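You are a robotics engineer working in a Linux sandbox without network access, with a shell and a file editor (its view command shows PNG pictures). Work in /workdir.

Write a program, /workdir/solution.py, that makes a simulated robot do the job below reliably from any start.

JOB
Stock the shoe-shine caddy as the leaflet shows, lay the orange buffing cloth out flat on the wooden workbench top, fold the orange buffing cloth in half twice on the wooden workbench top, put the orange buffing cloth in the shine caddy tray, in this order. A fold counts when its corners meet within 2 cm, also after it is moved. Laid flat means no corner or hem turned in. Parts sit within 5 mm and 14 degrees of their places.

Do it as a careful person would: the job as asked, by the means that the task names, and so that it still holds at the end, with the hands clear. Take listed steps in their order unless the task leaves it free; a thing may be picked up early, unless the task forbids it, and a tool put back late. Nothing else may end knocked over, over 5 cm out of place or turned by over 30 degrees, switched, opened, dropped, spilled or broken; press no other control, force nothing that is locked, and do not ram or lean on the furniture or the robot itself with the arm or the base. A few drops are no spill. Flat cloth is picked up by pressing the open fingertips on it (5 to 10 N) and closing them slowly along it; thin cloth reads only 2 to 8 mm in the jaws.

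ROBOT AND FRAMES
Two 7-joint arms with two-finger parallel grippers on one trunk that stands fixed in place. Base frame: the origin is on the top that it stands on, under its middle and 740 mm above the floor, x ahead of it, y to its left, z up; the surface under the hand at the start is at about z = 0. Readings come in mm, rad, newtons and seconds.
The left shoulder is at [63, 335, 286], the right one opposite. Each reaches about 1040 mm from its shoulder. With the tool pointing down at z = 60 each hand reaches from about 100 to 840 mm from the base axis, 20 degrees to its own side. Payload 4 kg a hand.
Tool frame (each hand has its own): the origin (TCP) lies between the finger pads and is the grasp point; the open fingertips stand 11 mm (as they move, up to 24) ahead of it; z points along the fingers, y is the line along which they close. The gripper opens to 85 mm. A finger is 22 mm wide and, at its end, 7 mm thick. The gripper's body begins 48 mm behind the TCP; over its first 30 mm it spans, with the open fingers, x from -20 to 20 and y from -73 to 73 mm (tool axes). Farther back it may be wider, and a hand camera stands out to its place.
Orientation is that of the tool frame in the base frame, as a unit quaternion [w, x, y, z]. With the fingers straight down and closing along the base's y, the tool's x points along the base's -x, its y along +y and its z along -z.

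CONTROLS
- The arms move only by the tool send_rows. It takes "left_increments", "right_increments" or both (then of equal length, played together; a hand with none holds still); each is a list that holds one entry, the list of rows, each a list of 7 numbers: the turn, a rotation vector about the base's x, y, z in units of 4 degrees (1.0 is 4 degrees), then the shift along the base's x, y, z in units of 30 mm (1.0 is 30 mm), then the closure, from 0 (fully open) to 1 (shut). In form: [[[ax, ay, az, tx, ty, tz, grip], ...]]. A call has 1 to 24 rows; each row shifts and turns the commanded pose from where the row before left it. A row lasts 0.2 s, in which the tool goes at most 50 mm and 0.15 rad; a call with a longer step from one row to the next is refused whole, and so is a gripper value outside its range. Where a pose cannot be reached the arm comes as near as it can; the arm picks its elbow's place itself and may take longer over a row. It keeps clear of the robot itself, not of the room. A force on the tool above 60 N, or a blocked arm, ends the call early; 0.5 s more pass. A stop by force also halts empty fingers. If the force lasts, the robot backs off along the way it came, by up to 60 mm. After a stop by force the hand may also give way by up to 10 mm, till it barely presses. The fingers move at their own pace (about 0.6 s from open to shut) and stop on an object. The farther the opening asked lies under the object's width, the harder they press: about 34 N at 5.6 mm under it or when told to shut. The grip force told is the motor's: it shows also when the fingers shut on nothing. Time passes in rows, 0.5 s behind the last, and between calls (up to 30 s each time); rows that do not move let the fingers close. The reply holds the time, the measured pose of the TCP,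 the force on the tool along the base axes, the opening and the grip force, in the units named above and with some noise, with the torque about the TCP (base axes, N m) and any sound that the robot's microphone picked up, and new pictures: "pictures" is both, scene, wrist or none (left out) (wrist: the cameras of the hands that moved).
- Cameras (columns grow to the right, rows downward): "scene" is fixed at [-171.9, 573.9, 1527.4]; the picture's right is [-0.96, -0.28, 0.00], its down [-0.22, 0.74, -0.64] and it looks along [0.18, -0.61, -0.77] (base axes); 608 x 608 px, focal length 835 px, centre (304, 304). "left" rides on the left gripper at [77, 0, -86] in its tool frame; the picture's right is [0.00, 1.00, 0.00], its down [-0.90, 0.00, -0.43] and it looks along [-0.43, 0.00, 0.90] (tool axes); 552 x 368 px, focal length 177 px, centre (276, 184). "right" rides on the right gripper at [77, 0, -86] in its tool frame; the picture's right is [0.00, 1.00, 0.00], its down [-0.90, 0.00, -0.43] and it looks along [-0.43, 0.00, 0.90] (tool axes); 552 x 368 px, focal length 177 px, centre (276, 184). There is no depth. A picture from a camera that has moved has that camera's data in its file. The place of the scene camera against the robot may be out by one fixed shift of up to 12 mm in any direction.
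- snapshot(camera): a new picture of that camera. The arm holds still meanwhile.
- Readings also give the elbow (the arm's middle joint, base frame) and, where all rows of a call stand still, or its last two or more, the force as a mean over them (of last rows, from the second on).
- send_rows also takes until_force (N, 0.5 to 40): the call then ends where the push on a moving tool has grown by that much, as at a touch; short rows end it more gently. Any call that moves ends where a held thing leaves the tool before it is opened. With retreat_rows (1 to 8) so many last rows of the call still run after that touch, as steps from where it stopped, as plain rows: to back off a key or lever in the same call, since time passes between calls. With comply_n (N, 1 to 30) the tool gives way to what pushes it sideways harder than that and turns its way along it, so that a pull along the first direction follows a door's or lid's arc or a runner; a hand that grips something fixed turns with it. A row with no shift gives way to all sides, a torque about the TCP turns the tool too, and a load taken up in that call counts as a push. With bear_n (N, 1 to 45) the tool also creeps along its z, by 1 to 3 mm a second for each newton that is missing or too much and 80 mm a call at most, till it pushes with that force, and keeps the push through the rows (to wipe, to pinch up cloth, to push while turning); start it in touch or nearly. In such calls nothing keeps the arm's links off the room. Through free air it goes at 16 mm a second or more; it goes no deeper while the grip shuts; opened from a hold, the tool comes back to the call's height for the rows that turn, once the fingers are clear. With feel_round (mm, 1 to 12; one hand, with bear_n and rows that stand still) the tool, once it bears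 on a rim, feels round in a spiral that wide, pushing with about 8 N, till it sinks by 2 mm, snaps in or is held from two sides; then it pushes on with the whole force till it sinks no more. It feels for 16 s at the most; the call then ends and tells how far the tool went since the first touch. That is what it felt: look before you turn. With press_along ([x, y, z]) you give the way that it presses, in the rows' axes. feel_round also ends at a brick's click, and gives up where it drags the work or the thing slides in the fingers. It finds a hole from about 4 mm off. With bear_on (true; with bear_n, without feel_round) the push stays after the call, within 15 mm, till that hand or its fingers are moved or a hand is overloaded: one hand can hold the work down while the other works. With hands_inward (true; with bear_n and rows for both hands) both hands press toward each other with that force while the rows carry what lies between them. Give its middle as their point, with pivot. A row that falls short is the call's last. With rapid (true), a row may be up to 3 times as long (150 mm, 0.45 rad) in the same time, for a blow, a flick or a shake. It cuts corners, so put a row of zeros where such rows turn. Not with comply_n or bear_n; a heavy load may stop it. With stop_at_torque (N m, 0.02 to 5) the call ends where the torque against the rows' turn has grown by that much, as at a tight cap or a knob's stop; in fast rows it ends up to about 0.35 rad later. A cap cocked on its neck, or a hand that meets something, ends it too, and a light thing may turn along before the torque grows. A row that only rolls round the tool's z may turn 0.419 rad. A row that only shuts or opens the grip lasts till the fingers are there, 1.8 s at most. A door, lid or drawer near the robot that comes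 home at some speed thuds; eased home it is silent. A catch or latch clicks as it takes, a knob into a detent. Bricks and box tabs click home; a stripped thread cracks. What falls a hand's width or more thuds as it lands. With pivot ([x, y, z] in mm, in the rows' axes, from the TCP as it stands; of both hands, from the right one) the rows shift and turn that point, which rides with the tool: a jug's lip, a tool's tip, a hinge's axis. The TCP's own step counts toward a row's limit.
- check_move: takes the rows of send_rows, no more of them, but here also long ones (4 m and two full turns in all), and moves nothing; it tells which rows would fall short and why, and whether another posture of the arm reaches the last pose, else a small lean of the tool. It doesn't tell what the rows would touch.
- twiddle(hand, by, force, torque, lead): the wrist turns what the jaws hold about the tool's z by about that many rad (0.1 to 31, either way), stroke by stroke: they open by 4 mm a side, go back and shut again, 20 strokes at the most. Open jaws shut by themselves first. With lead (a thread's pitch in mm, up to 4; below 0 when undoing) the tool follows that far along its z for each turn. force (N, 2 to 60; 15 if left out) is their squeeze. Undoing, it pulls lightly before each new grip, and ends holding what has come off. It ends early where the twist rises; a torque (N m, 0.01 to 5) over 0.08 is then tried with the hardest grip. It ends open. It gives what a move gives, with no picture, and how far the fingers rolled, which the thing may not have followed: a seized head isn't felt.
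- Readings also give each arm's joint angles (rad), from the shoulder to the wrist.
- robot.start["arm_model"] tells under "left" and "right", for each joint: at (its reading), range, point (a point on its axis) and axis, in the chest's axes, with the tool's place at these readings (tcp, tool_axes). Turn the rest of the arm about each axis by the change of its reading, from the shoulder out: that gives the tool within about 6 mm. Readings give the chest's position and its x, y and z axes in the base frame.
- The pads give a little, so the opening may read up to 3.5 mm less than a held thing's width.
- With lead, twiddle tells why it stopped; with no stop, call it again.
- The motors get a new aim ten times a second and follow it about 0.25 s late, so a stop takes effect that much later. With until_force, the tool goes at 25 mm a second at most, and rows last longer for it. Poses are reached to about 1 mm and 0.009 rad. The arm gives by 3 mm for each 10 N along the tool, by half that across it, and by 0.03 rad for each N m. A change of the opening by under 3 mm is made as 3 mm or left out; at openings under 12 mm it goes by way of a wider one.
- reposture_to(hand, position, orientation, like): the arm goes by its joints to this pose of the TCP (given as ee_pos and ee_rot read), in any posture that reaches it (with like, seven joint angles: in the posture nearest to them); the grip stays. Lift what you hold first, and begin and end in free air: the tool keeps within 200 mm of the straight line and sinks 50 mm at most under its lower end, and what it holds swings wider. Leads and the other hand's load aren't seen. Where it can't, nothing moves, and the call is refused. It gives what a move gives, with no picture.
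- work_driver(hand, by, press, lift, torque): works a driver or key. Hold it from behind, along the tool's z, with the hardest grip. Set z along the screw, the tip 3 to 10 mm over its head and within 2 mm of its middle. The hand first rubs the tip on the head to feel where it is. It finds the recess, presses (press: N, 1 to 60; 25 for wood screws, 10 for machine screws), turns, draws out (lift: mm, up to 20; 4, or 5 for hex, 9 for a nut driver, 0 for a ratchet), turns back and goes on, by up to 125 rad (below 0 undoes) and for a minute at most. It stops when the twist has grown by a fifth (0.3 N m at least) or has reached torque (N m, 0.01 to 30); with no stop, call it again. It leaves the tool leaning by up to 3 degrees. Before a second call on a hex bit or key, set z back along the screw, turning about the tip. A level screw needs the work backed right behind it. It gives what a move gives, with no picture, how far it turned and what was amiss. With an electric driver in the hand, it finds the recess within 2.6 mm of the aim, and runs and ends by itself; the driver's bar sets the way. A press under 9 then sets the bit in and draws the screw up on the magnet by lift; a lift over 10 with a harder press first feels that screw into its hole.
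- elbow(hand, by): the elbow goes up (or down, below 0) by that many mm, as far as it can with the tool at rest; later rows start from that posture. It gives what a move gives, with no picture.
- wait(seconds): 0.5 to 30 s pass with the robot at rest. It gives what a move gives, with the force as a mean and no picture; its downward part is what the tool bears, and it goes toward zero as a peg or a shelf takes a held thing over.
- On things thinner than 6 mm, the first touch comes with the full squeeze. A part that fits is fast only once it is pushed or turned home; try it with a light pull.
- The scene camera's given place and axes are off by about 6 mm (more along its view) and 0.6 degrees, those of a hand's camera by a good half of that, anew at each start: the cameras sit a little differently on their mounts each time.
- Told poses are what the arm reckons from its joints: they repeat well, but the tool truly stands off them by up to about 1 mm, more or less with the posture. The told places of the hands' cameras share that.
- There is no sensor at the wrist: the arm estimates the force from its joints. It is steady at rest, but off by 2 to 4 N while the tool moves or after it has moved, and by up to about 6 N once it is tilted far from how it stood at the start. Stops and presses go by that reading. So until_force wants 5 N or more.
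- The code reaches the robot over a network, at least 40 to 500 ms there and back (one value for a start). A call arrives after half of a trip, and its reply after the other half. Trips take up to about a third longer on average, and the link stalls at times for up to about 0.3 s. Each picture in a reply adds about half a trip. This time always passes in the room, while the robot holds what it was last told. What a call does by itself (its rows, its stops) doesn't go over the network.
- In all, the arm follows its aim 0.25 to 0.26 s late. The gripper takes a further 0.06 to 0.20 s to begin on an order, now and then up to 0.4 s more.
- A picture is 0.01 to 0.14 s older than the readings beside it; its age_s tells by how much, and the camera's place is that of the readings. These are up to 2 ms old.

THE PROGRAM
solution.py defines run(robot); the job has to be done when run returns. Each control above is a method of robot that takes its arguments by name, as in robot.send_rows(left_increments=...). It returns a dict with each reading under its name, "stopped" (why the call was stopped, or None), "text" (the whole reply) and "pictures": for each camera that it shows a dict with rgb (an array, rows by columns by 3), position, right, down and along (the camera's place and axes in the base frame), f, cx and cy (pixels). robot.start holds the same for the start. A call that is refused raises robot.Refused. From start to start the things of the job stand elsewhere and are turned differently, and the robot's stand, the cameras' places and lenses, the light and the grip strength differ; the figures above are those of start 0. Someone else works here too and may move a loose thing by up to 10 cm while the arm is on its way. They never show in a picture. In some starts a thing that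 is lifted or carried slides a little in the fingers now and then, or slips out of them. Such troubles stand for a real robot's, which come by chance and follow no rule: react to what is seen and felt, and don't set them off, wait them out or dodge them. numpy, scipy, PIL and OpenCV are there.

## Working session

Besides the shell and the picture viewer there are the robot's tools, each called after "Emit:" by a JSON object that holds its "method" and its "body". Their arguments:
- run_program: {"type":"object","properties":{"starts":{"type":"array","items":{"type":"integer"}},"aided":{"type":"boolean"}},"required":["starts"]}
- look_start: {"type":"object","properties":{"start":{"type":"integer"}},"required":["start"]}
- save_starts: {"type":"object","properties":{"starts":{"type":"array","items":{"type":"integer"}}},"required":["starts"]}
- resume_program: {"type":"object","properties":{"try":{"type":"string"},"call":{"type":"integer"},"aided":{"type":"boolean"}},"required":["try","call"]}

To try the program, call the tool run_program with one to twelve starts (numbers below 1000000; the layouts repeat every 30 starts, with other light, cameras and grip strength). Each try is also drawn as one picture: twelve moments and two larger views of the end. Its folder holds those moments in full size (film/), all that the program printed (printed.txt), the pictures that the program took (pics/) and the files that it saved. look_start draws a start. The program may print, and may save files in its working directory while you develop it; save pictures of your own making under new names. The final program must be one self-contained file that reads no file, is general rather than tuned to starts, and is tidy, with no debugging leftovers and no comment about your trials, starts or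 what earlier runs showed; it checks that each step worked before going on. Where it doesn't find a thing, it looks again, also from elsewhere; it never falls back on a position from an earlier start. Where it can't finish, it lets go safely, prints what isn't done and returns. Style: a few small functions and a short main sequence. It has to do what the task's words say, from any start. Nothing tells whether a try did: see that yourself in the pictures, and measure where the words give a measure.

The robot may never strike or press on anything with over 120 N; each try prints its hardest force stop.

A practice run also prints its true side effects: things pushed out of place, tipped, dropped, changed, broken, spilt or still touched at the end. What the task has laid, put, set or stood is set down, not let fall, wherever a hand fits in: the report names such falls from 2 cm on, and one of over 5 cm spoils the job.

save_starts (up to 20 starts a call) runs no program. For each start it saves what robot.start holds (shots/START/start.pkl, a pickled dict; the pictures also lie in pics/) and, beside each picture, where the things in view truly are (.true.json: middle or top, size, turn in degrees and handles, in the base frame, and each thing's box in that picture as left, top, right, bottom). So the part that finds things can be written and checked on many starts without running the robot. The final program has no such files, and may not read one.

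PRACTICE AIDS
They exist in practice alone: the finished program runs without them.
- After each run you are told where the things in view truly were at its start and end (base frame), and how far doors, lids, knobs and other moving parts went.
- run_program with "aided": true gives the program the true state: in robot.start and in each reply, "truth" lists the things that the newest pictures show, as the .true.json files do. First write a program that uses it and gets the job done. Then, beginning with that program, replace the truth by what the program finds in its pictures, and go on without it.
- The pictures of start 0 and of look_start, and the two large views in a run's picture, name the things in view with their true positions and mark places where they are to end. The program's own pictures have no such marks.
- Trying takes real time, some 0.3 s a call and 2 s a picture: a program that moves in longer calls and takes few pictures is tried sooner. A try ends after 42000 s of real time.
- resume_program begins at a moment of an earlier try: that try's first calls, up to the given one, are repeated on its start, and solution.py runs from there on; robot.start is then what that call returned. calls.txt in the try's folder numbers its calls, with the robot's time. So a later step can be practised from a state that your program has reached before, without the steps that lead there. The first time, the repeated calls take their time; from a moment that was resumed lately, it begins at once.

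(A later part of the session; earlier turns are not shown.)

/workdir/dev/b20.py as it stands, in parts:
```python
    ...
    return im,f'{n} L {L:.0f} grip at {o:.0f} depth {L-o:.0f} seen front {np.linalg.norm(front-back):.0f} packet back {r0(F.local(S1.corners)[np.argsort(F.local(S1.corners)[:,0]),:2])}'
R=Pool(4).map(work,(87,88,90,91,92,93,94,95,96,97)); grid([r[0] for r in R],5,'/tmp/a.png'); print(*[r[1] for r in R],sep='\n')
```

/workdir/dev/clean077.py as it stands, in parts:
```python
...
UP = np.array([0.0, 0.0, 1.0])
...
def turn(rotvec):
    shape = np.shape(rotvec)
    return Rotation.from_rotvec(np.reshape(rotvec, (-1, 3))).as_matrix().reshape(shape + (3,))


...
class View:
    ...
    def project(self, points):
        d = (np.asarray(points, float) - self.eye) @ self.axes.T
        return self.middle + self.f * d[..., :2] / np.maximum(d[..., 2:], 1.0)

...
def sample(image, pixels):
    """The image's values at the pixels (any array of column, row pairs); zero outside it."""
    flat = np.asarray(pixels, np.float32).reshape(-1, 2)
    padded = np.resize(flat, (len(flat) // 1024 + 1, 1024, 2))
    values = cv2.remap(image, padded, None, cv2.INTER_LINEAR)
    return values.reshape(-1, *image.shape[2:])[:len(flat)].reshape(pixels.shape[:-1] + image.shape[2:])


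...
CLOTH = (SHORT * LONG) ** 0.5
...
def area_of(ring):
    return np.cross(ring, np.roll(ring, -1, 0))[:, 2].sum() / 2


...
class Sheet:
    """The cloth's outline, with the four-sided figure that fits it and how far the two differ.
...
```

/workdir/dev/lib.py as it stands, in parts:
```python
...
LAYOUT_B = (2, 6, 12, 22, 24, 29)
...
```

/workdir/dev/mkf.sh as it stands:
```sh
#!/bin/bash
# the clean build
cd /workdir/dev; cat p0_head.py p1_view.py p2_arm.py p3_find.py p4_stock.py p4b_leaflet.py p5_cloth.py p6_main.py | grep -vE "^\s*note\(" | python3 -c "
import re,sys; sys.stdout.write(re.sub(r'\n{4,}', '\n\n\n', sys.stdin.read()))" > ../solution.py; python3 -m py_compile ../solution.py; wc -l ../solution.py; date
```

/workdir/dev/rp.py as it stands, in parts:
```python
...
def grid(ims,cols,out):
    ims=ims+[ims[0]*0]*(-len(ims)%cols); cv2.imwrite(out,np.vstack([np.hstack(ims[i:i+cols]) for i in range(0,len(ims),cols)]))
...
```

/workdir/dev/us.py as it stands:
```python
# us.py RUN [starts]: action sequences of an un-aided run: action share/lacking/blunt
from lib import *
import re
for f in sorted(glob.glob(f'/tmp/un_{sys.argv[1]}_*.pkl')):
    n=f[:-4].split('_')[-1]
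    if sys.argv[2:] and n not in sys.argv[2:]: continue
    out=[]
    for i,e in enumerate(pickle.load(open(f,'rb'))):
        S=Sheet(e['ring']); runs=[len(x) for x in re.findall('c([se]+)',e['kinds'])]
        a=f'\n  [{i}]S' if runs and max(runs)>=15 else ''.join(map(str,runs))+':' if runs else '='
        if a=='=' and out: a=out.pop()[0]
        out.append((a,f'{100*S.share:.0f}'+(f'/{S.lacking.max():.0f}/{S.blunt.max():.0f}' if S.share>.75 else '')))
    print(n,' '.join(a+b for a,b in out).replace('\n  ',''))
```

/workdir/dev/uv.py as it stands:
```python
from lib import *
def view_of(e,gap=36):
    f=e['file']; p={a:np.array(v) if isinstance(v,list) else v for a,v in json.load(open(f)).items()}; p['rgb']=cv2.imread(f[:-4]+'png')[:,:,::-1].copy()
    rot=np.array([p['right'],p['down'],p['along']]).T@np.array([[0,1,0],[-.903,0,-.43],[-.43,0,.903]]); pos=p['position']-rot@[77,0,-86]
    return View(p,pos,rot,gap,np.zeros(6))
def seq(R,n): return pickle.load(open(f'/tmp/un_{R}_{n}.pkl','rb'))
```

```bash
cd /workdir/dev; python3 un.py 077; python3 us.py 077
```

```text
101 21 [0]18 18 23 22 45 69 69 92 94 94 [10]93 95 95 95 48 48 47 25 25 25 [20]23
102 71 [0]18 28 42 80 80 95 95 96 95 96 [10]96 77 85 88 86 88 87 72 99 98 [20]50 50 47 25 25 25 25 18 17 19 [30]19 21 21 32 47 48 95 95 96 97 [40]50 50 47 24 24 24 24 23 23 23 [50]19 19 25 31 39 39 43 44 89 89 [60]94 95 96 96 49 49 47 25 25 25 [70]23
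103 20 [0]19 18 31 31 58 58 89 90 92 79 [10]97 97 50 50 49 46 25 26 25 25
104 19 [0]20 30 38 37 60 60 82 82 96 96 [10]96 49 49 48 47 25 25 25 24
105 22 [0]16 15 24 40 51 49 67 67 53 53 [10]92 91 92 94 94 48 48 47 25 25 [20]24 24
106 18 [0]23 30 33 48 47 63 63 92 94 97 [10]98 49 49 48 26 26 26 25
107 27 [0]19 33 87 93 95 93 91 71 80 78 [10]84 84 85 85 86 74 95 94 95 94 [20]48 48 46 24 25 24 23
108 21 [0]17 17 32 48 48 71 71 80 93 91 [10]92 96 96 96 49 49 47 24 24 24 [20]23
109 102 [0]18 19 38 38 37 42 42 66 66 92 [10]95 96 95 95 97 97 50 49 48 47 [20]25 25 25 14 17 30 27 37 42 42 [30]43 42 46 45 44 44 33 38 37 41 [40]41 42 42 39 39 37 36 37 40 41 [50]58 59 87 88 94 95 93 64 96 95 [60]94 94 94 76 97 96 96 96 95 94 [70]76 90 96 95 95 50 49 50 44 44 [80]41 42 43 42 49 48 47 53 83 82 [90]91 91 92 96 97 49 49 47 25 25 [100]25 24
110 23 [0]22 22 35 34 73 73 86 86 94 93 [10]73 87 90 91 92 95 48 48 46 24 [20]24 24 22
111 17 [0]17 17 38 51 50 95 95 95 95 95 [10]49 49 47 25 25 25 23
112 19 [0]23 21 20 35 55 54 93 95 95 95 [10]96 96 50 50 48 26 25 25 24
101 =18 [2]S22 [4]S45 [5]S69 [7]S92/23/17 111111:94/17/17 11:94/17/14 1111:93/16/13 7:95/12/12 7:95/11/10 7:95/11/9 10:48 7:48 10:47 11:25 7:25 10:25 6:23
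102 =18 [1]S28 [2]S42 [3]S80/64/41 [5]S95/17/10 1111:95/12/17 11:96/10/20 [8]S95/17/15 11:96/11/16 11:96/7/14 12:77/50/32 [12]S85/29/22 [13]S88/49/20 111111:86/38/17 1111:88/41/19 11:87/41/20 12:72 [18]S99/8/6 7:98/4/6 10:50 7:50 10:47 10:25 7:25 7:25 10:25 8:17 [29]S19 [31]S21 [33]S32 [34]S48 [36]S95/11/10 111111:95/9/9 7:96/12/7 7:97/7/5 10:50 7:50 10:47 10:24 7:24 7:24 10:24 7:23 [50]S19 [52]S25 [53]S31 [54]S39 [56]S44 [58]S89/31/8 11:89/32/9 7:94/13/4 7:95/13/5 7:96/11/5 7:96/8/6 11:49 7:49 10:47 11:25 7:25 10:25 7:23
103 =18 [2]S31 [3]S31 [4]S58 [6]S90/22/55 [8]S92/14/48 14:79/39/22 [10]S97/7/10 1111:97/5/8 10:50 7:50 10:49 10:46 10:25 7:26 10:25 6:25
104 =20 [1]S30 [2]S37 [4]S60 [6]S82/56/22 [8]S96/14/9 11:96/11/8 7:96/8/8 10:49 7:49 10:48 10:47 10:25 7:25 10:25 6:24
105 =15 [2]S24 [3]S40 [4]S49 [6]S67 [8]S53 [10]S92/28/31 11:91/16/16 1111:92/17/7 7:94/16/10 7:94/11/6 10:48 7:48 10:47 11:25 7:25 10:24 6:24
106 =23 [1]S30 7:33 [3]S47 [5]S63 [7]S92/32/11 1111:94/21/8 7:97/8/8 7:98/6/5 11:49 7:49 10:48 11:26 7:26 10:26 6:25
107 =19 [1]S33 [2]S87/44/9 7:93/15/23 [4]S95/12/20 11:93/13/18 11:91/21/16 12:71 [8]S80/54/16 [9]S78/65/18 [10]S84/33/24 [11]S84/26/17 111111:85/29/16 11:86/27/15 13:74 [16]S95/14/11 1111:94/11/11 7:95/10/8 7:94/12/7 10:48 7:48 10:46 10:24 7:25 10:24 6:23
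108 =17 [2]S32 [3]S48 [5]S71 [7]S80/59/25 [8]S93/42/13 11:91/42/12 7:92/42/12 [11]S96/10/6 11:96/8/6 11:96/8/6 10:49 7:49 10:47 10:24 7:24 10:24 6:23
109 =19 [2]S38 [3]S37 [5]S42 [7]S66 [9]S92/19/17 1111:95/8/11 7:96/9/10 7:95/9/10 7:95/10/10 7:97/9/9 7:97/6/7 10:50 7:49 10:48 10:47 11:25 7:25 10:25 7:17 [25]S30 7:27 [27]S37 [28]S42 [30]S42 [32]S45 [34]S44 [36]S33 [37]S37 [39]S41 [41]S42 [43]S39 7:37 [46]S37 [48]S41 [50]S59 [52]S87/45/24 [53]S88/30/33 11111111:94/12/21 11:95/11/17 1111:93/15/15 12:64 [58]S96/10/18 1111:95/9/18 [60]S94/16/17 1111:94/12/18 1111:94/11/21 13:76/60/26 [64]S97/12/15 11:96/9/16 11:96/10/16 [67]S96/6/13 11:95/8/15 11:94/11/16 12:76/78/28 [71]S90/25/37 11111111:96/8/15 7:95/9/8 10:50 [78]S44 [80]S42 [82]S42 [84]S49 7:48 [86]S47 [87]S53 [88]S82/79/15 [90]S91/28/16 11:91/27/13 7:92/21/10 7:96/12/8 7:97/8/9 10:49 7:49 10:47 10:25 7:25 10:25 6:24
110 =22 [2]S35 7:34 [4]S73 [6]S86/47/42 [8]S94/13/26 1111:93/13/26 12:73 [11]S87/36/11 111111:90/23/9 11:91/22/9 7:92/23/9 7:95/10/7 11:48 7:48 10:46 11:24 7:24 10:24 6:22
111 =17 [2]S38 [3]S50 [5]S95/8/9 1111:95/8/9 11:95/10/8 7:95/14/11 7:95/10/7 10:49 7:49 10:47 11:25 7:25 10:25 6:23
112 =20 [3]S35 [4]S54 [6]S93/26/12 111111:95/7/16 1111:95/7/13 7:95/10/10 7:96/9/8 7:96/9/8 11:50 7:50 10:48 10:26 7:25 10:25 7:24
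```

```bash
cd /workdir/dev; cat > c01.py <<'E'
from rp import *
from uv import seq,view_of
def work(R,n):
    D=seq(R,n); i0=max(j for j,e in enumerate(D) if area_of(e['ring'])/CLOTH**2>.8); ims=[]
    idx=list(range(i0,len(D))); idx=[idx[0],idx[1],idx[-5],idx[-4],idx[-1]] if len(idx)>6 else idx[:5]
    for j in idx:
        e=D[j]; v=view_of(e); S=Sheet(e['ring']); N=380; s=1.0 if S.sides.max()>220 else .6
        I,J=np.meshgrid(np.arange(N),np.arange(N)); X=np.stack([(I-N/2)*s,(N/2-J)*s,I*0],-1)@turn(UP*(np.pi/4*(n%30 in LAYOUT_B))).T+S.middle
        im=sample(v.picture['rgb'],v.project(X))[:,:,::-1].copy(); cv2.putText(im,f'{n}:{j}',(3,15),0,.5,(255,255,255),1); ims.append(im)
    return ims
grid(sum([work(sys.argv[1],int(n)) for n in sys.argv[2:]],[]),5,'/tmp/a.png')
E
python3 c01.py 077 108 109 112
```

```text
(no output)
```

View /tmp/a.png

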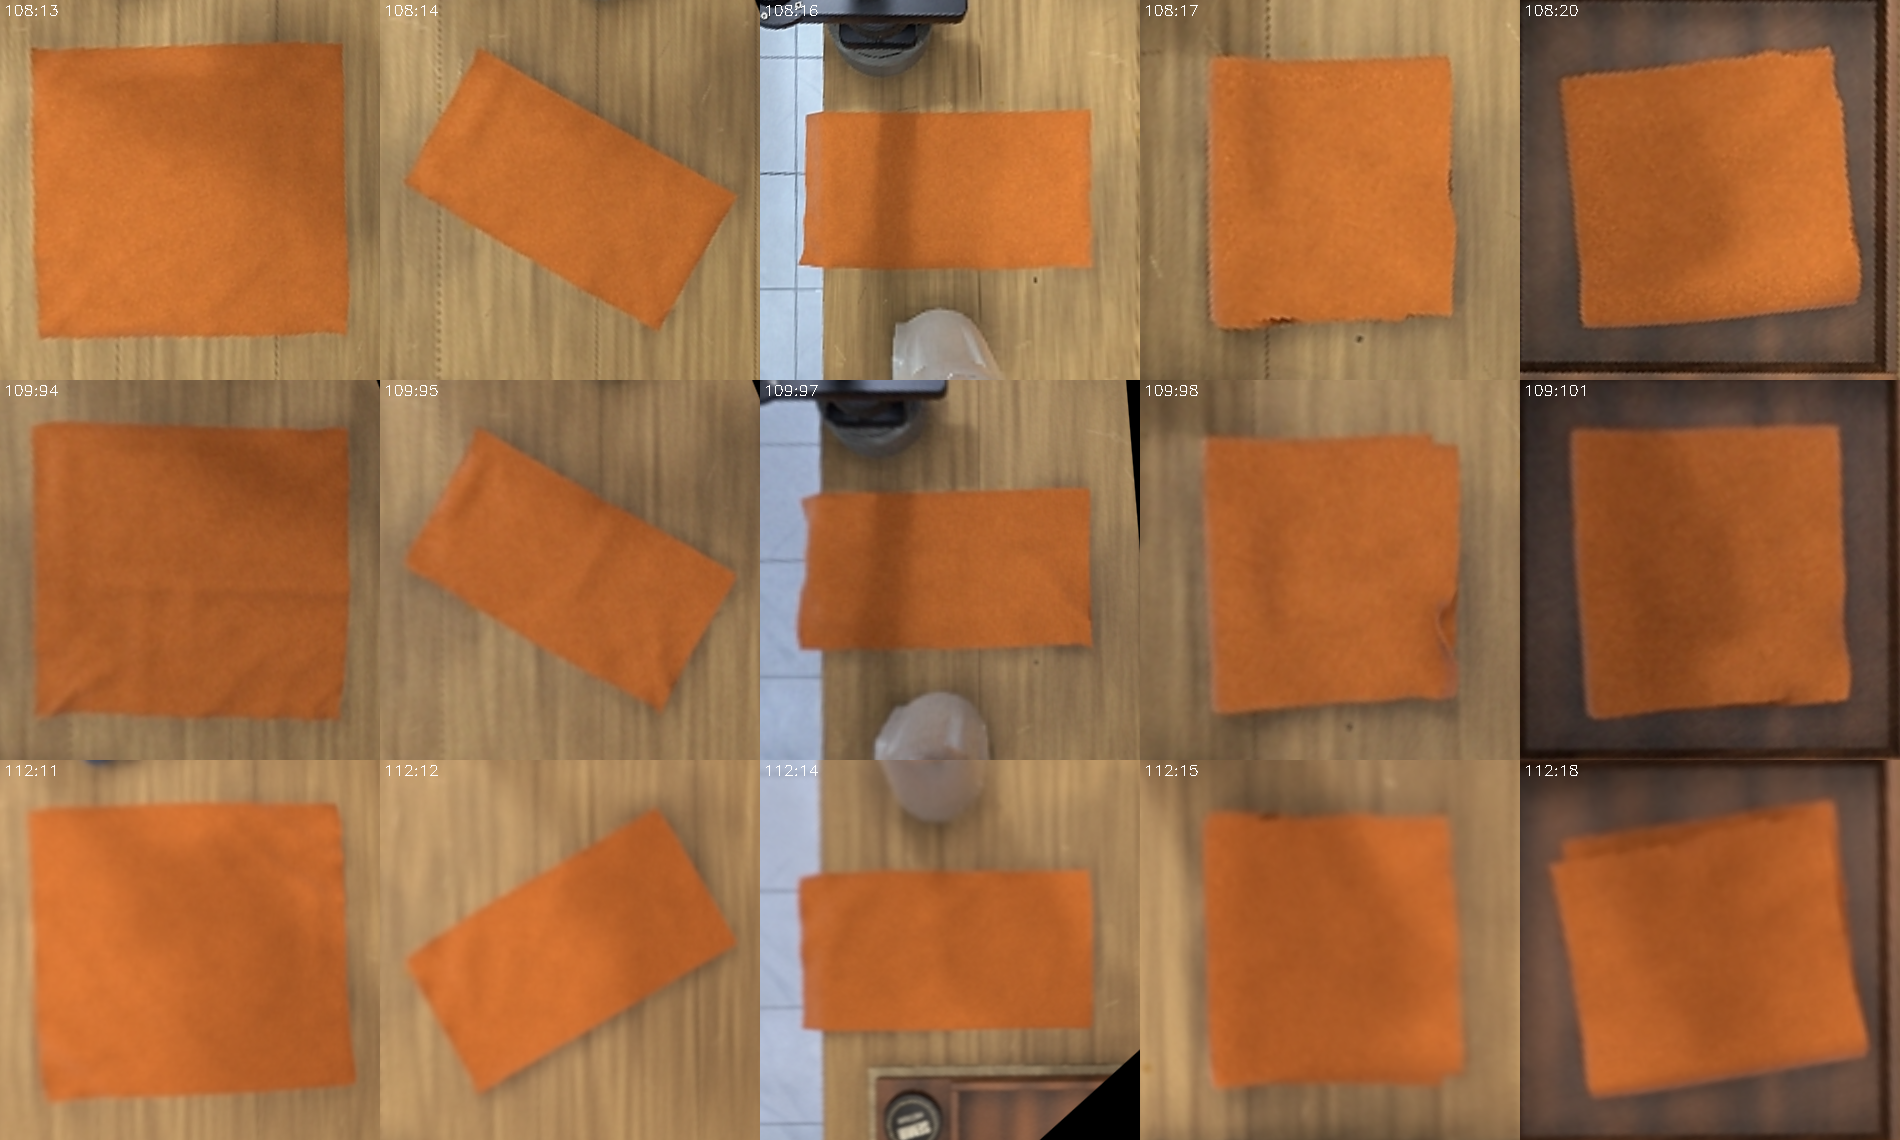

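```bash
cd /workdir; ls runs/077_start108; tail -5 runs/077_start108/calls.txt; cat dev/mkres.py dev/x_stow.py
```

```text
calls.txt
film
film.png
pics
printed.txt
solution.py
714 1574.3 s reposture_to
715 1575.1 s send_rows
716 1577.9 s reposture_to
717 1578.8 s send_rows
718 1578.9 s snapshot
# mkres.py RUN N tail : clean build + embedded survey + tail (defines trial(hands, bench))
from rp import *
import zlib,base64,subprocess
run,n,tail=sys.argv[1],int(sys.argv[2]),sys.argv[3]
V,hands,b=surveyed(run,n); F=lambda f:[*map(float,f.origin[:2]),float(f.yaw)]
d=dict(model=Stub(n).start['arm_model'],mount=V.mount,wood=b.wood,caddy=F(b.caddy),brink=F(b.brink),leaflet=F(b.leaflet),top=b.top,middle=b.middle,fixed=[(s.centre,s.half,s.axes) if isinstance(s,Solid) else s.nearness>999 for s in b.fixed])
subprocess.run(['bash','mkf.sh'])
open('../solution.py','a').write('''
def run(robot):
    import zlib, base64, pickle
    d = pickle.loads(zlib.decompress(base64.b64decode(%r)))
    class R:
        start = {'arm_model': d['model'], **robot.start, **robot.wait(seconds=0.5)}
        def __getattr__(s, k): return getattr(robot, k)
    hands = [Hand(R(), s) for s in ('left', 'right')]; hands[1].mount = d['mount']; b = Bench.__new__(Bench)
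    b.wood, b.caddy, b.brink, b.top, b.middle = d['wood'], Frame(*d['caddy']), Frame(*d['brink']), d['top'], d['middle']; b.frame = b.caddy
    b.fixed = [Solid(*s) if isinstance(s, tuple) else Heap(s) for s in d['fixed']]; b.home = Frame(*d['leaflet'])
    for h in hands: h.opening, h.walls = (h.gap if h.gap > 20 else 0), b.fixed[-4:]
    b.furnish(Frame(*b.caddy.world([170, 345, 0])[:2], b.caddy.yaw), [Part(k, b.caddy.world(k.well), UP) for k in KINDS])
    trial(hands, b)
'''%base64.b64encode(zlib.compress(pickle.dumps(d)))+open(tail+'.py').read())

_follow, _grip = follow, grip
def follow(hand, poses, **k):
    r = _follow(hand, poses, **k); hand.look(); print('follow', r, hand.gap, (hand.pos + 24 * hand.rot[:, 2]).round(), hand.force); return r
_press = press_along
def press_along(hand, end, rot):
    t = hand.time; _press(hand, end, rot); print('press', round(hand.time - t), (hand.pos - end).round(), hand.lost_hold)
_read = Hand.read
def read(s, reply):
    if reply.get('stopped'): print('STOP', reply['stopped'])
    _read(s, reply)
Hand.read = read
def bring_to_brink(*a, **k): return Frame(-63.1, -164.4, -3.133), 188, 28
def look_for_caddy(*a): pass
def trial(hands, bench):
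    hands[0].rest = hands[0].pos, hands[0].rot
    stow(hands, bench, None, None)
    slide_leaflet(hands, bench, bench.home, 20)
```

```bash
cd /workdir; cat dev/x_peek.py; head -12 runs/072_start93/printed.txt runs/072_start90/printed.txt runs/072_start91/printed.txt; head -12 runs/076*/printed.txt; grep -n -E "check_move|snapshot" runs/077_start108/calls.txt | tail -28; cat dev/p2_arm.py | sed -n 1,175p
```

```text
_follow = follow


def follow(hand, poses, **options):
    if hand.opening == OPEN:
        return all(_follow(hand, [pose], **options) and hand.look() for pose in poses)
    return _follow(hand, poses, **options)
==> runs/072_start93/printed.txt <==
Beginning again, since the corners of the first fold do not meet.
The caddy is stocked, and the folded cloth lies in its tray.

==> runs/072_start90/printed.txt <==
The caddy is stocked, and the folded cloth lies in its tray.

==> runs/072_start91/printed.txt <==
Beginning again, since the corners of the second fold do not meet.
The caddy is stocked, and the folded cloth lies in its tray.
follow True 85.2 [-123. -165.    5.] [-1.   3.1 -4. ]
follow True 85.2 [ -46. -164.    4.] [-2.   2.4 -4.1]
follow True 18.4 [ -65. -164.    6.] [-2.1  1.1 -4. ]
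follow True 4.0 [  46. -162.  329.] [-1.9  1.6 -4.5]
follow True 4.0 [  92. -693.  274.] [-0.9 -2.3 -3.5]
follow True 4.0 [ 238. -479.   47.] [-0.8 -1.6 -2. ]
STOP stopped in row 3 (right hand): the held thing left the tool; the commanded pose is now the measured one
STOP stopped in row 4 (right hand): the held thing left the tool; the commanded pose is now the measured one
STOP stopped in row 3 (right hand): the held thing left the tool; the commanded pose is now the measured one
press 17 [ 3. -7. -2.] False
STOP stopped in row 8 (right hand): the held thing left the tool; the commanded pose is now the measured one
STOP stopped in row 6 (right hand): the held thing left the tool; the commanded pose is now the measured one
543:543 1140.2 s snapshot
544:544 1140.5 s check_move
546:546 1145.0 s snapshot
550:550 1160.4 s check_move
564:564 1189.9 s snapshot
565:565 1190.2 s check_move
567:567 1194.8 s snapshot
571:571 1215.3 s check_move
584:584 1248.3 s snapshot
586:586 1251.3 s check_move
595:595 1266.0 s snapshot
598:598 1272.8 s check_move
611:611 1298.8 s snapshot
613:613 1308.7 s check_move
625:625 1353.7 s snapshot
629:629 1364.7 s snapshot
633:633 1370.2 s snapshot
636:636 1383.1 s check_move
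646:646 1411.3 s snapshot
649:649 1420.9 s check_move
662:662 1445.8 s snapshot
664:664 1448.8 s check_move
680:680 1496.0 s snapshot
684:684 1501.0 s snapshot
688:688 1508.2 s check_move
700:700 1534.0 s snapshot
705:705 1551.1 s check_move
718:718 1578.9 s snapshot


# ---------------------------------------------------------------- arms

HOVER = 310.0
RESTS = {'left': (60, 15, 430, 0.6), 'right': (290, -480, 390, 2.5)}
LEANS = np.r_[[0 * UP], 0.22 * heading(np.arange(6) * np.pi / 3), 0.46 * heading((np.arange(8) + 0.5) * np.pi / 4)]


class Unfinished(Exception):
    """A step of the job could not be done."""


def require(done, otherwise):
    if not done:
        raise Unfinished(otherwise)


def pointing(yaw, pitch=0.0):
    """Tool axes with the fingers down and the camera behind them as seen along yaw.

    A pitch above zero swings the fingers away from the camera's side.
    """
    return turn(times(yaw, UP)) @ turn(times(pitch, [0, -1, 0])) @ np.diag([-1.0, 1.0, -1.0])


def tip_ahead(gap):
    """How far the fingertips stand ahead of the TCP."""
    return 24 - 13 * (gap / OPEN) ** 2.4


def hand_balls(gap):
    """Balls (x, y, z, radius in the tool frame) that fill the hand."""
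    finger = [(x, 3.5, z, 3.7) for x in (-7.5, 7.5) for z in (-3.7, -15)]
    finger += [(0, 7, -33, 12), (0, 13, -50, 15), (0, 11, -73, 20)]
    fingers = [(x, side * (gap / 2 + y), tip_ahead(gap) + z, r) for x, y, z, r in finger for side in (-1, 1)]
    fingers += [(0, side * y, z, 9) for y, z in ((55 + 0.08 * gap, -63 - 0.28 * gap), (41 + 0.28 * gap, -45 - 0.22 * gap)) for side in (-1, 1)]
    body = [(0, 0, -88, 40), (0, 0, -130, 43), (0, 0, -190, 48), (0, 0, -250, 48), (0, 0, -HAND, 56), (50, 0, -105, 18),
            (86, 0, -102, 26), (52, 26, -165, 27), (52, -26, -165, 27), (-48, 0, -118, 20)]
    return np.array(fingers + body, float)


class Hand:
    """One arm, with its latest readings. Methods that take a pose also take arrays of poses."""

    def __init__(self, robot, side):
        self.robot, self.side, self.model, self.walls = robot, side, robot.start['arm_model'][side], [SLAB]
        self.shoulder = robot.start['chest position'] + at_height(self.model['point'][0], 0)
        self.mount, self.rest = np.zeros(6), (np.array(RESTS[side][:3], float), pointing(RESTS[side][3]))
        self.read(robot.start)
        self.opening = OPEN

    def read(self, reply):
        self.pos = np.array(reply[self.side + '_ee_pos'], float)
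        self.rot = Rotation.from_quat(np.roll(reply[self.side + '_ee_rot'], -1)).as_matrix()
        self.gap, self.force = reply[self.side + '_finger_gap'], np.array(reply[self.side + '_contact_force'], float)
        self.joints, self.time = reply[self.side + '_joint angles'], reply['time_s']
        self.lost_hold = 'left the tool' in reply.get('text', '')

    def raise_elbow(self):
        """Brings an elbow that has strayed to the side back to the top."""
        if abs(self.joints[2]) > 0.22:
            with suppress(self.robot.Refused):
                self.read(self.robot.elbow(hand=self.side, by=60))

    def look(self):
        return View(self.robot.snapshot(camera=self.side)['pictures'][self.side], self.pos, self.rot, self.gap, self.mount)

    def posture(self, pos, rot):
        """The elbow, the joint angles and the room left to the arm's limits, with the elbow at its highest."""
        out = pos - HAND * rot[..., 2] - self.shoulder
        span, azimuth = np.linalg.norm(out, axis=-1), bearing(out)
        shoulder = arccos(out[..., 2] / span) - arccos((UPPER_ARM ** 2 + span ** 2 - FOREARM ** 2) / (2 * UPPER_ARM * span))
        upper = times(np.sin(shoulder), heading(azimuth)) + times(np.cos(shoulder), UP)
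        fore, across = unit(out - UPPER_ARM * upper), heading(azimuth + np.pi / 2)
        hinge = np.cross(fore, rot[..., 2])
        swivel = np.arctan2(dot(hinge, np.cross(across, fore)), dot(hinge, across))
        bend, twist = arccos(dot(fore, rot[..., 2])), np.arctan2(dot(hinge, rot[..., 0]), -dot(hinge, rot[..., 1]))
        inward, sideways = bend * np.cos(swivel), bend * np.sin(swivel)
        sideways = np.sign(sideways) * np.maximum(abs(sideways) - 0.3, 0)  # the elbow takes up a small sideways bend
        flip = np.where(-inward > abs(sideways), -1, 1)
        roll = np.arctan2(flip * sideways, flip * inward)
        twist = wrapped(twist + swivel - roll)
        angles = np.min([2.04 - bend, 3.05 - abs(twist), shoulder + 0.45], axis=0)
        joints = [azimuth, shoulder, 0 * span, arccos(dot(upper, fore)), roll, flip * bend, twist]
        return self.shoulder + UPPER_ARM * upper, np.stack(joints, -1), np.min([span - 243, 730 - span, 150 * angles], axis=0)

    def elbows(self, path):
        """Where the elbow drifts while the tool follows a path, the joints turning as little as they can."""
        joints, model, elbows = np.array(self.joints, float), self.model, []
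        for goal, aim in path + path[-1:]:
            origin, rot, points, axes = self.robot.start['chest position'], np.eye(3), [], []
            for axis, point, angle in zip(model['axis'], model['point'], joints - model['at']):
                points, axes = points + [origin + rot @ point], axes + [rot @ axis]
                rot = turn(angle * axes[-1]) @ rot
                origin = points[-1] - rot @ point
            pos, rot = origin + rot @ model['tcp'], rot @ np.transpose(model['tool_axes'])
            slopes = np.c_[np.cross(axes, pos - points), np.multiply(axes, 300)]
            joints += slopes @ np.linalg.solve(slopes.T @ slopes + 100 * np.eye(6), np.r_[goal - pos, 300 * between(rot, aim)])
            joints = np.clip(joints, *np.transpose(model['range']))
            elbows.append(points[3])
        return np.array(elbows)

    def balls(self, pos, rot, gap):
        """The centres and the radii of balls that fill the hand and the arm."""
        hand, elbow, wrist = hand_balls(gap), self.posture(pos, rot)[0], pos - HAND * rot[..., 2]
        arm = [wrist + k / 4 * (elbow - wrist) for k in (1, 2, 3, 4)] + [elbow + k / 5 * (self.shoulder - elbow) for k in (1, 2, 3)]
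        centres = hand[:, :3] @ np.swapaxes(rot, -1, -2) + pos[..., None, :]
        return np.concatenate([centres, np.stack(arm, -2)], -2), np.r_[hand[:, 3], 56, 56, 56, 70, 56, 56, 56]

    def room(self, pos, rot, gap, solids):
        """The least room that a pose leaves, to the arm's limits or to the solids."""
        return np.minimum(self.posture(pos, rot)[2], clearance(*self.balls(pos, rot, gap), solids))

    def eased(self, point, rot, solids, ahead=0.0, gap=OPEN):
        """The pose that puts the place so far ahead of the TCP on the point, leant to gain room; and that room."""
        rots = turn(LEANS) @ rot[..., None, :, :]
        room = self.room(point[..., None, :] - ahead * rots[..., 2], rots, gap, solids)
        best = (np.minimum(room, 25) - 20 * np.linalg.norm(LEANS, axis=1)).argmax(-1)[..., None]
        rot = np.take_along_axis(rots, best[..., None, None], -3)[..., 0, :, :]
        return point - ahead * rot[..., 2], rot, np.take_along_axis(room, best, -1)[..., 0]

    def rests(self):
        return np.linalg.norm(self.pos - self.rest[0]) < 20

    def at_rest(self):
        return Solid(self.rest[0] + 180 * UP, [85, 0, 205])

    def way(self, start, goal, shares):
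        """Poses on the straight way; the turn about the vertical goes the way round that the wrist can follow."""
        ends = []
        for pos, rot in (start, goal):
            lean = unit(np.cross(-UP, rot[:, 2])) * arccos(-rot[2, 2])
            about = np.pi + self.posture(pos, rot)[1][[0, 6]].sum()
            ends.append(np.r_[pos, lean, about + wrapped(bearing(-turn(-lean) @ rot[:, 0]) - about)])
        states = ends[0] + np.outer(shares, ends[1] - ends[0])
        return list(zip(states[:, :3], turn(states[:, 3:6]) @ pointing(states[:, 6])))


def rows_for(paths, openings):
    return {hand.side + '_increments': [[
        [*np.degrees(between(a[1], b[1])) / 4, *(b[0] - a[0]) / 30, float(np.clip(1 - opening / OPEN, 0, 1))]
        for a, b, opening in zip([(hand.pos, hand.rot)] + path, path, openings[hand])]] for hand, path in paths.items()}


def send(paths, openings, **options):
    """Plays one pose and one opening a row. Returns False if the hands did not get to the end."""
    hands = list(paths)
    for first in range(0, len(paths[hands[0]]), 24):
        part, opening = ({hand: rows[hand][first:first + 24] for hand in hands} for rows in (paths, openings))
        reply = hands[0].robot.send_rows(**rows_for(part, opening), **options)
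        for hand in hands:
            hand.read(reply)
            hand.opening = opening[hand][-1]
        if reply['stopped'] or any(np.linalg.norm(hand.pos - part[hand][-1][0]) > 12
                                   or np.linalg.norm(between(hand.rot, part[hand][-1][1])) > 0.09 for hand in hands):
            return False
    return True


def paths_through(goals, step, angle):
    paths = {hand: [(hand.pos, hand.rot)] for hand in goals[0]}
    for goal in goals:
        rows = 1
        for hand, path in paths.items():
            fine = hand.way(path[-1], goal[hand], np.linspace(0, 1, 11))
            rows = max(rows, np.linalg.norm(fine[-1][0] - fine[0][0]) / step,
                       10 * max(np.linalg.norm(between(a[1], b[1])) for a, b in zip(fine, fine[1:])) / angle)
        for hand, path in paths.items():
            path += hand.way(path[-1], goal[hand], np.linspace(0, 1, int(np.ceil(rows)) + 1)[1:])
    return {hand: path[1:] for hand, path in paths.items()}


def move(*goals, step=42, angle=0.125, **options):
    """Takes the hands through the goals, each a dict of hand to pose. Returns whether they got there."""
```

```bash
cd /workdir; ls runs | cut -c1-3 | uniq | tail -25 | tr '\n' ' '; ls runs/058_start62 runs/057_start32; grep -h -n "at grip\|at f2\|at hang\|at laid" runs/05[6789]*/log.txt | cut -c1-220 | head -70; grep -n "FOUR_LAYERS\|FIVE" dev/old0*/p5_cloth.py dev/clean0*.py | cut -c1-200
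```

```text
052 053 054 055 056 057 058 059 060 061 062 063 064 065 066 067 068 069 070 071 072 074 075 076 077 runs/057_start32:
calls.txt
data.pkl
film
film.png
log.txt
moves.txt
pics
printed.txt
solution.py
top_01flat.png
top_02flat.png
top_03flat.png
top_04flat.png
top_05flat.png
top_06flat.png
top_07flat.png
top_08flat.png
top_09flat.png
top_10flat.png
top_11flat.png
top_12f1.png
top_13slid.png
top_14slid.png
top_15f2.png
top_16slid.png
top_17slid.png
top_18slid.png
top_19slid.png
top_20f3.png
top_21flat.png
top_22flat.png
top_23flat.png
top_24flat.png
top_25flat.png
top_26flat.png
top_27flat.png
top_28flat.png
top_29flat.png
top_30flat.png
top_31flat.png
top_32flat.png
top_33flat.png

runs/058_start62:
calls.txt
data.pkl
film
film.png
log.txt
moves.txt
pics
printed.txt
solution.py
top_01flat.png
top_02flat.png
top_03flat.png
top_04flat.png
top_05flat.png
top_06flat.png
top_07flat.png
top_08flat.png
top_09flat.png
top_10flat.png
top_11flat.png
top_12flat.png
top_13flat.png
top_14flat.png
top_15flat.png
top_16f1.png
top_17slid.png
top_18f2.png
top_19slid.png
top_20slid.png
top_21slid.png
top_22f3.png
top_23flat.png
top_24flat.png
top_25flat.png
top_26flat.png
top_27flat.png
top_28flat.png
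top_29flat.png
top_30flat.png
top_31flat.png
top_32flat.png
top_33flat.png
top_34flat.png
top_35f1.png
top_36flat.png
9:  at grip [5, -4, 5] [[26, -83, 2], [-266, -83, 9], [-269, -74, 1], [24, -70, -7]] 295 2.5
10:  at f2 [-251, -3, 14] [[-271, -83, 9], [-269, -82, 7], [-269, -74, 1], [-269, -72, 23]] 22 2.5
15:  at grip [4, -1, 4] [[31, 0, 9], [28, -1, 8], [22, -7, 6], [23, -7, 9]] 12 4.0
16:  at hang [-270, -40, 245] [[-260, -35, 270], [-260, -42, 267], [-262, -48, 263], [-264, -43, 263]] 15 4.0
17:  at laid [-1, 1, 47] [[19, 4, 65], [17, -2, 62], [14, -8, 59], [13, -2, 61]] 14 4.0
73:  at grip [4, 0, 4] [[-287, 76, 6], [-282, 75, 1], [19, 71, -1], [17, 73, 8]] 306 2.6
74:  at f2 [-280, 2, 15] [[-289, 75, 6], [-284, 74, 1], [-294, 72, 15], [-235, 12, 3]] 85 2.6
81:  at grip [4, 3, 4] [[27, 4, 8], [24, 4, 6], [29, -1, 9], [-55, 7, 3]] 84 3.2
82:  at hang [-270, -40, 246] [[-262, -37, 266], [-262, -40, 264], [-262, -40, 267], [-289, -39, 179]] 92 3.2
83:  at laid [0, -1, 48] [[16, 2, 62], [16, 4, 61], [17, -9, 64], [-84, 3, 38]] 105 3.2
64:  at grip [5, 0, 5] [[26, 75, 4], [-269, 68, 5], [-273, 63, 1], [25, 66, -3]] 299 2.9
65:  at f2 [-253, -10, 14] [[-282, 61, 10], [-271, 67, 3], [-273, 63, 1], [-278, 55, 20]] 22 2.5
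70:  at grip [3, -1, 5] [[31, -1, 10], [26, -11, 8], [24, -6, 7], [28, 0, 10]] 11 4.0
71:  at hang [-270, -40, 245] [[-259, -39, 272], [-261, -52, 267], [-261, -47, 265], [-262, -36, 268]] 16 4.0
72:  at laid [0, -1, 46] [[22, 0, 65], [17, -13, 61], [17, -8, 59], [17, 3, 63]] 16 4.0
71:  at grip [3, -5, 4] [[27, 60, 0], [23, 66, 7], [-285, 59, 18], [-281, 55, 12]] 313 2.9
72:  at f2 [-270, -8, 15] [[-292, 55, 31], [-288, 61, 12], [-290, 60, 12], [-285, 58, 9]] 23 2.9
77:  at grip [4, -2, 4] [[28, 4, 10], [30, -1, 10], [26, -1, 8], [22, -1, 7]] 9 4.0
78:  at hang [-270, -40, 245] [[-262, -30, 267], [-260, -39, 270], [-261, -40, 266], [-261, -41, 263]] 11 4.0
79:  at laid [1, 0, 46] [[18, 8, 64], [20, -1, 65], [18, -1, 62], [16, -1, 59]] 11 4.0
69:  at grip [4, 6, 4] [[21, 81, 0], [-271, 80, 5], [-270, 80, 11], [17, 84, 8]] 291 3.2
70:  at f2 [-258, 5, 15] [[-276, 76, 13], [-272, 80, 2], [-271, 80, 6], [-275, 80, 8]] 13 3.2
77:  at grip [5, 4, 4] [[29, 2, 9], [27, 1, 7], [27, 0, 7], [32, 2, 9]] 6 3.8
78:  at hang [-270, -40, 245] [[-261, -41, 268], [-258, -46, 267], [-259, -47, 267], [-259, -45, 271]] 6 3.8
80:  at laid [-1, 0, 48] [[18, -6, 64], [19, 1, 62], [18, -9, 63], [21, -7, 66]] 10 3.8
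53:  at grip [3, -1, 5] [[26, 54, -26], [-249, 79, 4], [-259, 72, 2], [26, 68, -20]] 287 2.3
54:  at f2 [-251, -5, 15] [[-266, 55, 44], [-284, 70, 3], [-281, 70, 1], [-106, 116, 1]] 183 2.0
65:  at grip [4, 0, 5] [[17, 73, -14], [15, 69, -5], [-290, 67, 3], [-290, 68, 1]] 308 2.4
66:  at f2 [-278, -1, 15] [[-298, 73, 17], [-299, 68, 12], [-290, 67, 3], [-291, 68, 1]] 18 2.4
71:  at grip [4, -2, 5] [[28, 0, 10], [26, 5, 9], [18, -1, 7], [18, -1, 6]] 11 4.1
72:  at hang [-271, -41, 245] [[-262, -38, 267], [-262, -36, 265], [-264, -43, 258], [-263, -43, 258]] 11 4.1
73:  at laid [0, 0, 47] [[17, 3, 64], [17, 4, 62], [11, -2, 56], [12, -3, 56]] 11 4.1
82:  at grip [6, 11, 3] [[26, 69, -2], [24, 77, 9], [-289, 73, 1], [-246, 19, 1]] 315 2.9
83:  at f2 [-275, 10, 16] [[-295, 65, 26], [-297, 70, 9], [-293, 72, 1], [-248, 19, 1]] 72 2.5
89:  at grip [6, -1, 5] [[32, 3, 10], [37, -1, 10], [32, -1, 8], [-35, 7, 1]] 73 3.6
90:  at hang [-126, 177, 275] [[-119, 167, 299], [-130, 165, 305], [-131, 165, 300], [-130, 119, 41]] 268 3.2
91:  at laid [-78, -77, 47] [[-70, -96, 65], [-82, -101, 69], [-82, -98, 65], [-140, 79, 40]] 191 3.2
111:  at grip [6, 9, 4] [[25, 70, -6], [-266, 72, 8], [-269, 74, 11], [18, 72, 11]] 295 2.9
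112:  at f2 [-252, 10, 14] [[-269, 70, 22], [-296, 66, 9], [-299, 67, 11], [-243, 13, 2]] 79 2.4
120:  at grip [6, -3, 4] [[13, -31, 8], [25, -3, 6], [28, -1, 8], [-47, -1, 3]] 75 2.4
121:  at hang [-255, -48, 274] [[-314, -94, 17], [-247, -52, 293], [-248, -44, 294], [-277, -68, 25]] 289 2.4
122:  at laid [0, 0, 47] [[-219, -155, 40], [16, -4, 60], [17, 4, 61], [-239, -108, 28]] 285 2.4
101:  at grip [6, 8, 4] [[23, 66, 11], [20, 65, -3], [-293, 61, 5], [-284, 69, 5]] 316 2.4
102:  at f2 [-273, 6, 15] [[-293, 63, 16], [-284, 64, 23], [-295, 60, 5], [-292, 65, 9]] 21 2.4
108:  at grip [6, -4, 4] [[28, -6, 8], [26, -11, 8], [27, -2, 6], [28, -9, 7]] 9 4.0
109:  at hang [-254, -48, 275] [[-246, -48, 297], [-248, -54, 294], [-244, -48, 295], [-244, -56, 296]] 9 4.0
110:  at laid [-1, 0, 46] [[17, 1, 62], [14, -5, 60], [17, -1, 60], [16, -8, 61]] 9 4.0
78:  at grip [7, 8, 4] [[21, 77, 7], [-271, 80, 3], [-270, 77, 1], [23, 74, -5]] 294 2.4
79:  at f2 [-255, 13, 14] [[-271, 81, 10], [-275, 78, 4], [-273, 76, 1], [-270, 79, 22]] 21 2.4
85:  at grip [6, 3, 4] [[30, 3, 9], [30, 10, 8], [27, 10, 7], [32, 3, 10]] 9 4.0
86:  at hang [-255, -49, 275] [[-246, -49, 297], [-244, -44, 300], [-245, -45, 296], [-246, -48, 299]] 6 4.0
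87:  at laid [0, 0, 46] [[18, -2, 63], [20, 3, 64], [19, 2, 61], [19, 0, 65]] 5 4.0
73:  at grip [6, 7, 4] [[-267, 69, 3], [29, 66, -3], [30, 70, -2], [-253, 67, 3]] 297 2.4
74:  at f2 [-249, 8, 15] [[-269, 68, 2], [-269, 64, 27], [-270, 71, 26], [-256, 66, 3]] 27 2.4
80:  at grip [6, -3, 5] [[25, -2, 6], [30, -2, 10], [32, -2, 9], [27, -5, 7]] 8 4.3
81:  at hang [-255, -48, 275] [[-246, -51, 294], [-247, -46, 298], [-245, -46, 299], [-247, -51, 293]] 8 4.1
82:  at laid [0, 0, 47] [[16, -2, 59], [17, 3, 64], [19, 2, 64], [15, -2, 59]] 8 4.1
133:  at grip [6, 14, 4] [[-269, 67, 3], [20, 53, 15], [17, 78, 23], [-267, 71, 3]] 290 2.8
134:  at f2 [-255, 8, 15] [[-272, 66, 1], [-273, 57, 20], [-269, 72, 21], [-271, 69, 1]] 23 2.8
141:  at grip [6, -1, 4] [[28, -1, 6], [33, -3, 10], [34, -5, 9], [32, -3, 8]] 8 4.3
142:  at hang [-128, 176, 275] [[-132, 165, 295], [-125, 167, 299], [-134, 166, 298], [-132, 165, 298]] 9 4.3
143:  at laid [-80, -79, 47] [[-84, -97, 61], [-78, -98, 65], [-86, -98, 64], [-84, -99, 63]] 9 4.3
94:  at grip [5, 6, 4] [[-264, 73, 14], [25, 74, 0], [23, 66, -1], [-266, 73, 1]] 291 2.3
95:  at f2 [-247, 7, 15] [[-267, 73, 10], [-269, 73, 12], [-257, 67, 12], [-268, 73, 1]] 17 2.3
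103:  at grip [6, -3, 4] [[33, -3, 8], [35, -3, 10], [30, -9, 10], [16, -3, 4]] 20 5.7
104:  at hang [-124, 178, 276] [[-124, 167, 301], [-125, 167, 303], [-125, 170, 298], [-126, 172, 286]] 18 5.7
105:  at laid [-77, -77, 47] [[-77, -97, 65], [-78, -98, 67], [-78, -94, 65], [-79, -87, 53]] 18 5.7
67:  at grip [5, 10, 4] [[29, 64, -2], [24, 71, 2], [-288, 68, 5], [-282, 66, 3]] 317 2.4
68:  at f2 [-271, 8, 15] [[-290, 63, 27], [-290, 69, 15], [-289, 67, 5], [-283, 66, 3]] 25 2.4
75:  at grip [6, -3, 4] [[31, 0, 10], [33, -5, 9], [30, -3, 8], [25, -5, 6]] 9 4.4
dev/old060/p5_cloth.py:9:FOUR_LAYERS = 3.6  # the shut fingers read more than this on four layers, and less on three
dev/old060/p5_cloth.py:677:            and right.gap > FOUR_LAYERS, 'the four corners did not come up together')
dev/old060/p5_cloth.py:680:            and follow(right, [down[1]] * 8, step=20) and right.gap > FOUR_LAYERS, 'the folded cloth did not get to the tray')
dev/old068/p5_cloth.py:10:FOUR_LAYERS = 3.6  # the shut fingers read more than this on four layers, and less on three
dev/old068/p5_cloth.py:741:            and right.gap > FOUR_LAYERS, 'the four corners did not come up together')
dev/old068/p5_cloth.py:744:            and follow(right, [down[1]] * 8, step=20) and right.gap > FOUR_LAYERS, 'the folded cloth did not get to the tray')
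dev/old070/p5_cloth.py:10:FOUR_LAYERS = 3.6  # the shut fingers read more than this on four layers, and less on three
dev/old070/p5_cloth.py:764:            and right.gap > FOUR_LAYERS, 'the four corners did not come up together')
dev/old070/p5_cloth.py:767:            and follow(right, [down[1]] * 8, step=20) and right.gap > FOUR_LAYERS, 'the folded cloth did not get to the tray')
dev/old071/p5_cloth.py:10:FOUR_LAYERS = 3.6  # the shut fingers read more than this on four layers, and less on three
dev/old071/p5_cloth.py:767:            and right.gap > FOUR_LAYERS, 'the four corners did not come up together')
dev/old071/p5_cloth.py:770:            and follow(right, [down[1]] * 8, step=20) and right.gap > FOUR_LAYERS, 'the folded cloth did not get to the tray')
dev/old072/p5_cloth.py:11:FOUR_LAYERS = 3.6  # the shut fingers read more than this on four layers, and less on three
dev/old072/p5_cloth.py:791:            and right.gap > FOUR_LAYERS, 'the four corners did not come up together')
dev/old072/p5_cloth.py:794:            and follow(right, [down[1]] * 8, step=20) and right.gap > FOUR_LAYERS, 'the folded cloth did not get to the tray')
dev/clean060.py:1139:FOUR_LAYERS = 3.6  # the shut fingers read more than this on four layers, and less on three
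dev/clean060.py:1792:            and right.gap > FOUR_LAYERS, 'the four corners did not come up together')
dev/clean060.py:1795:            and follow(right, [down[1]] * 8, step=20) and right.gap > FOUR_LAYERS, 'the folded cloth did not get to the tray')
dev/clean071.py:1140:FOUR_LAYERS = 3.6  # the shut fingers read more than this on four layers, and less on three
dev/clean071.py:1879:            and right.gap > FOUR_LAYERS, 'the four corners did not come up together')
dev/clean071.py:1882:            and follow(right, [down[1]] * 8, step=20) and right.gap > FOUR_LAYERS, 'the folded cloth did not get to the tray')
dev/clean072.py:1141:FOUR_LAYERS = 3.6  # the shut fingers read more than this on four layers, and less on three
dev/clean072.py:1903:            and right.gap > FOUR_LAYERS, 'the four corners did not come up together')
dev/clean072.py:1906:            and follow(right, [down[1]] * 8, step=20) and right.gap > FOUR_LAYERS, 'the folded cloth did not get to the tray')
dev/clean077.py:1219:FOUR_LAYERS = 3.6  # the shut fingers read more than this on four layers, and less on three
dev/clean077.py:1983:    require(take_by_faces(right, ways, bench.solids) and right.gap > FOUR_LAYERS, 'the four corners did not come up together')
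dev/clean077.py:1986:            and follow(right, [down[1]] * 8, step=20) and right.gap > FOUR_LAYERS, 'the folded cloth did not get to the tray')
```

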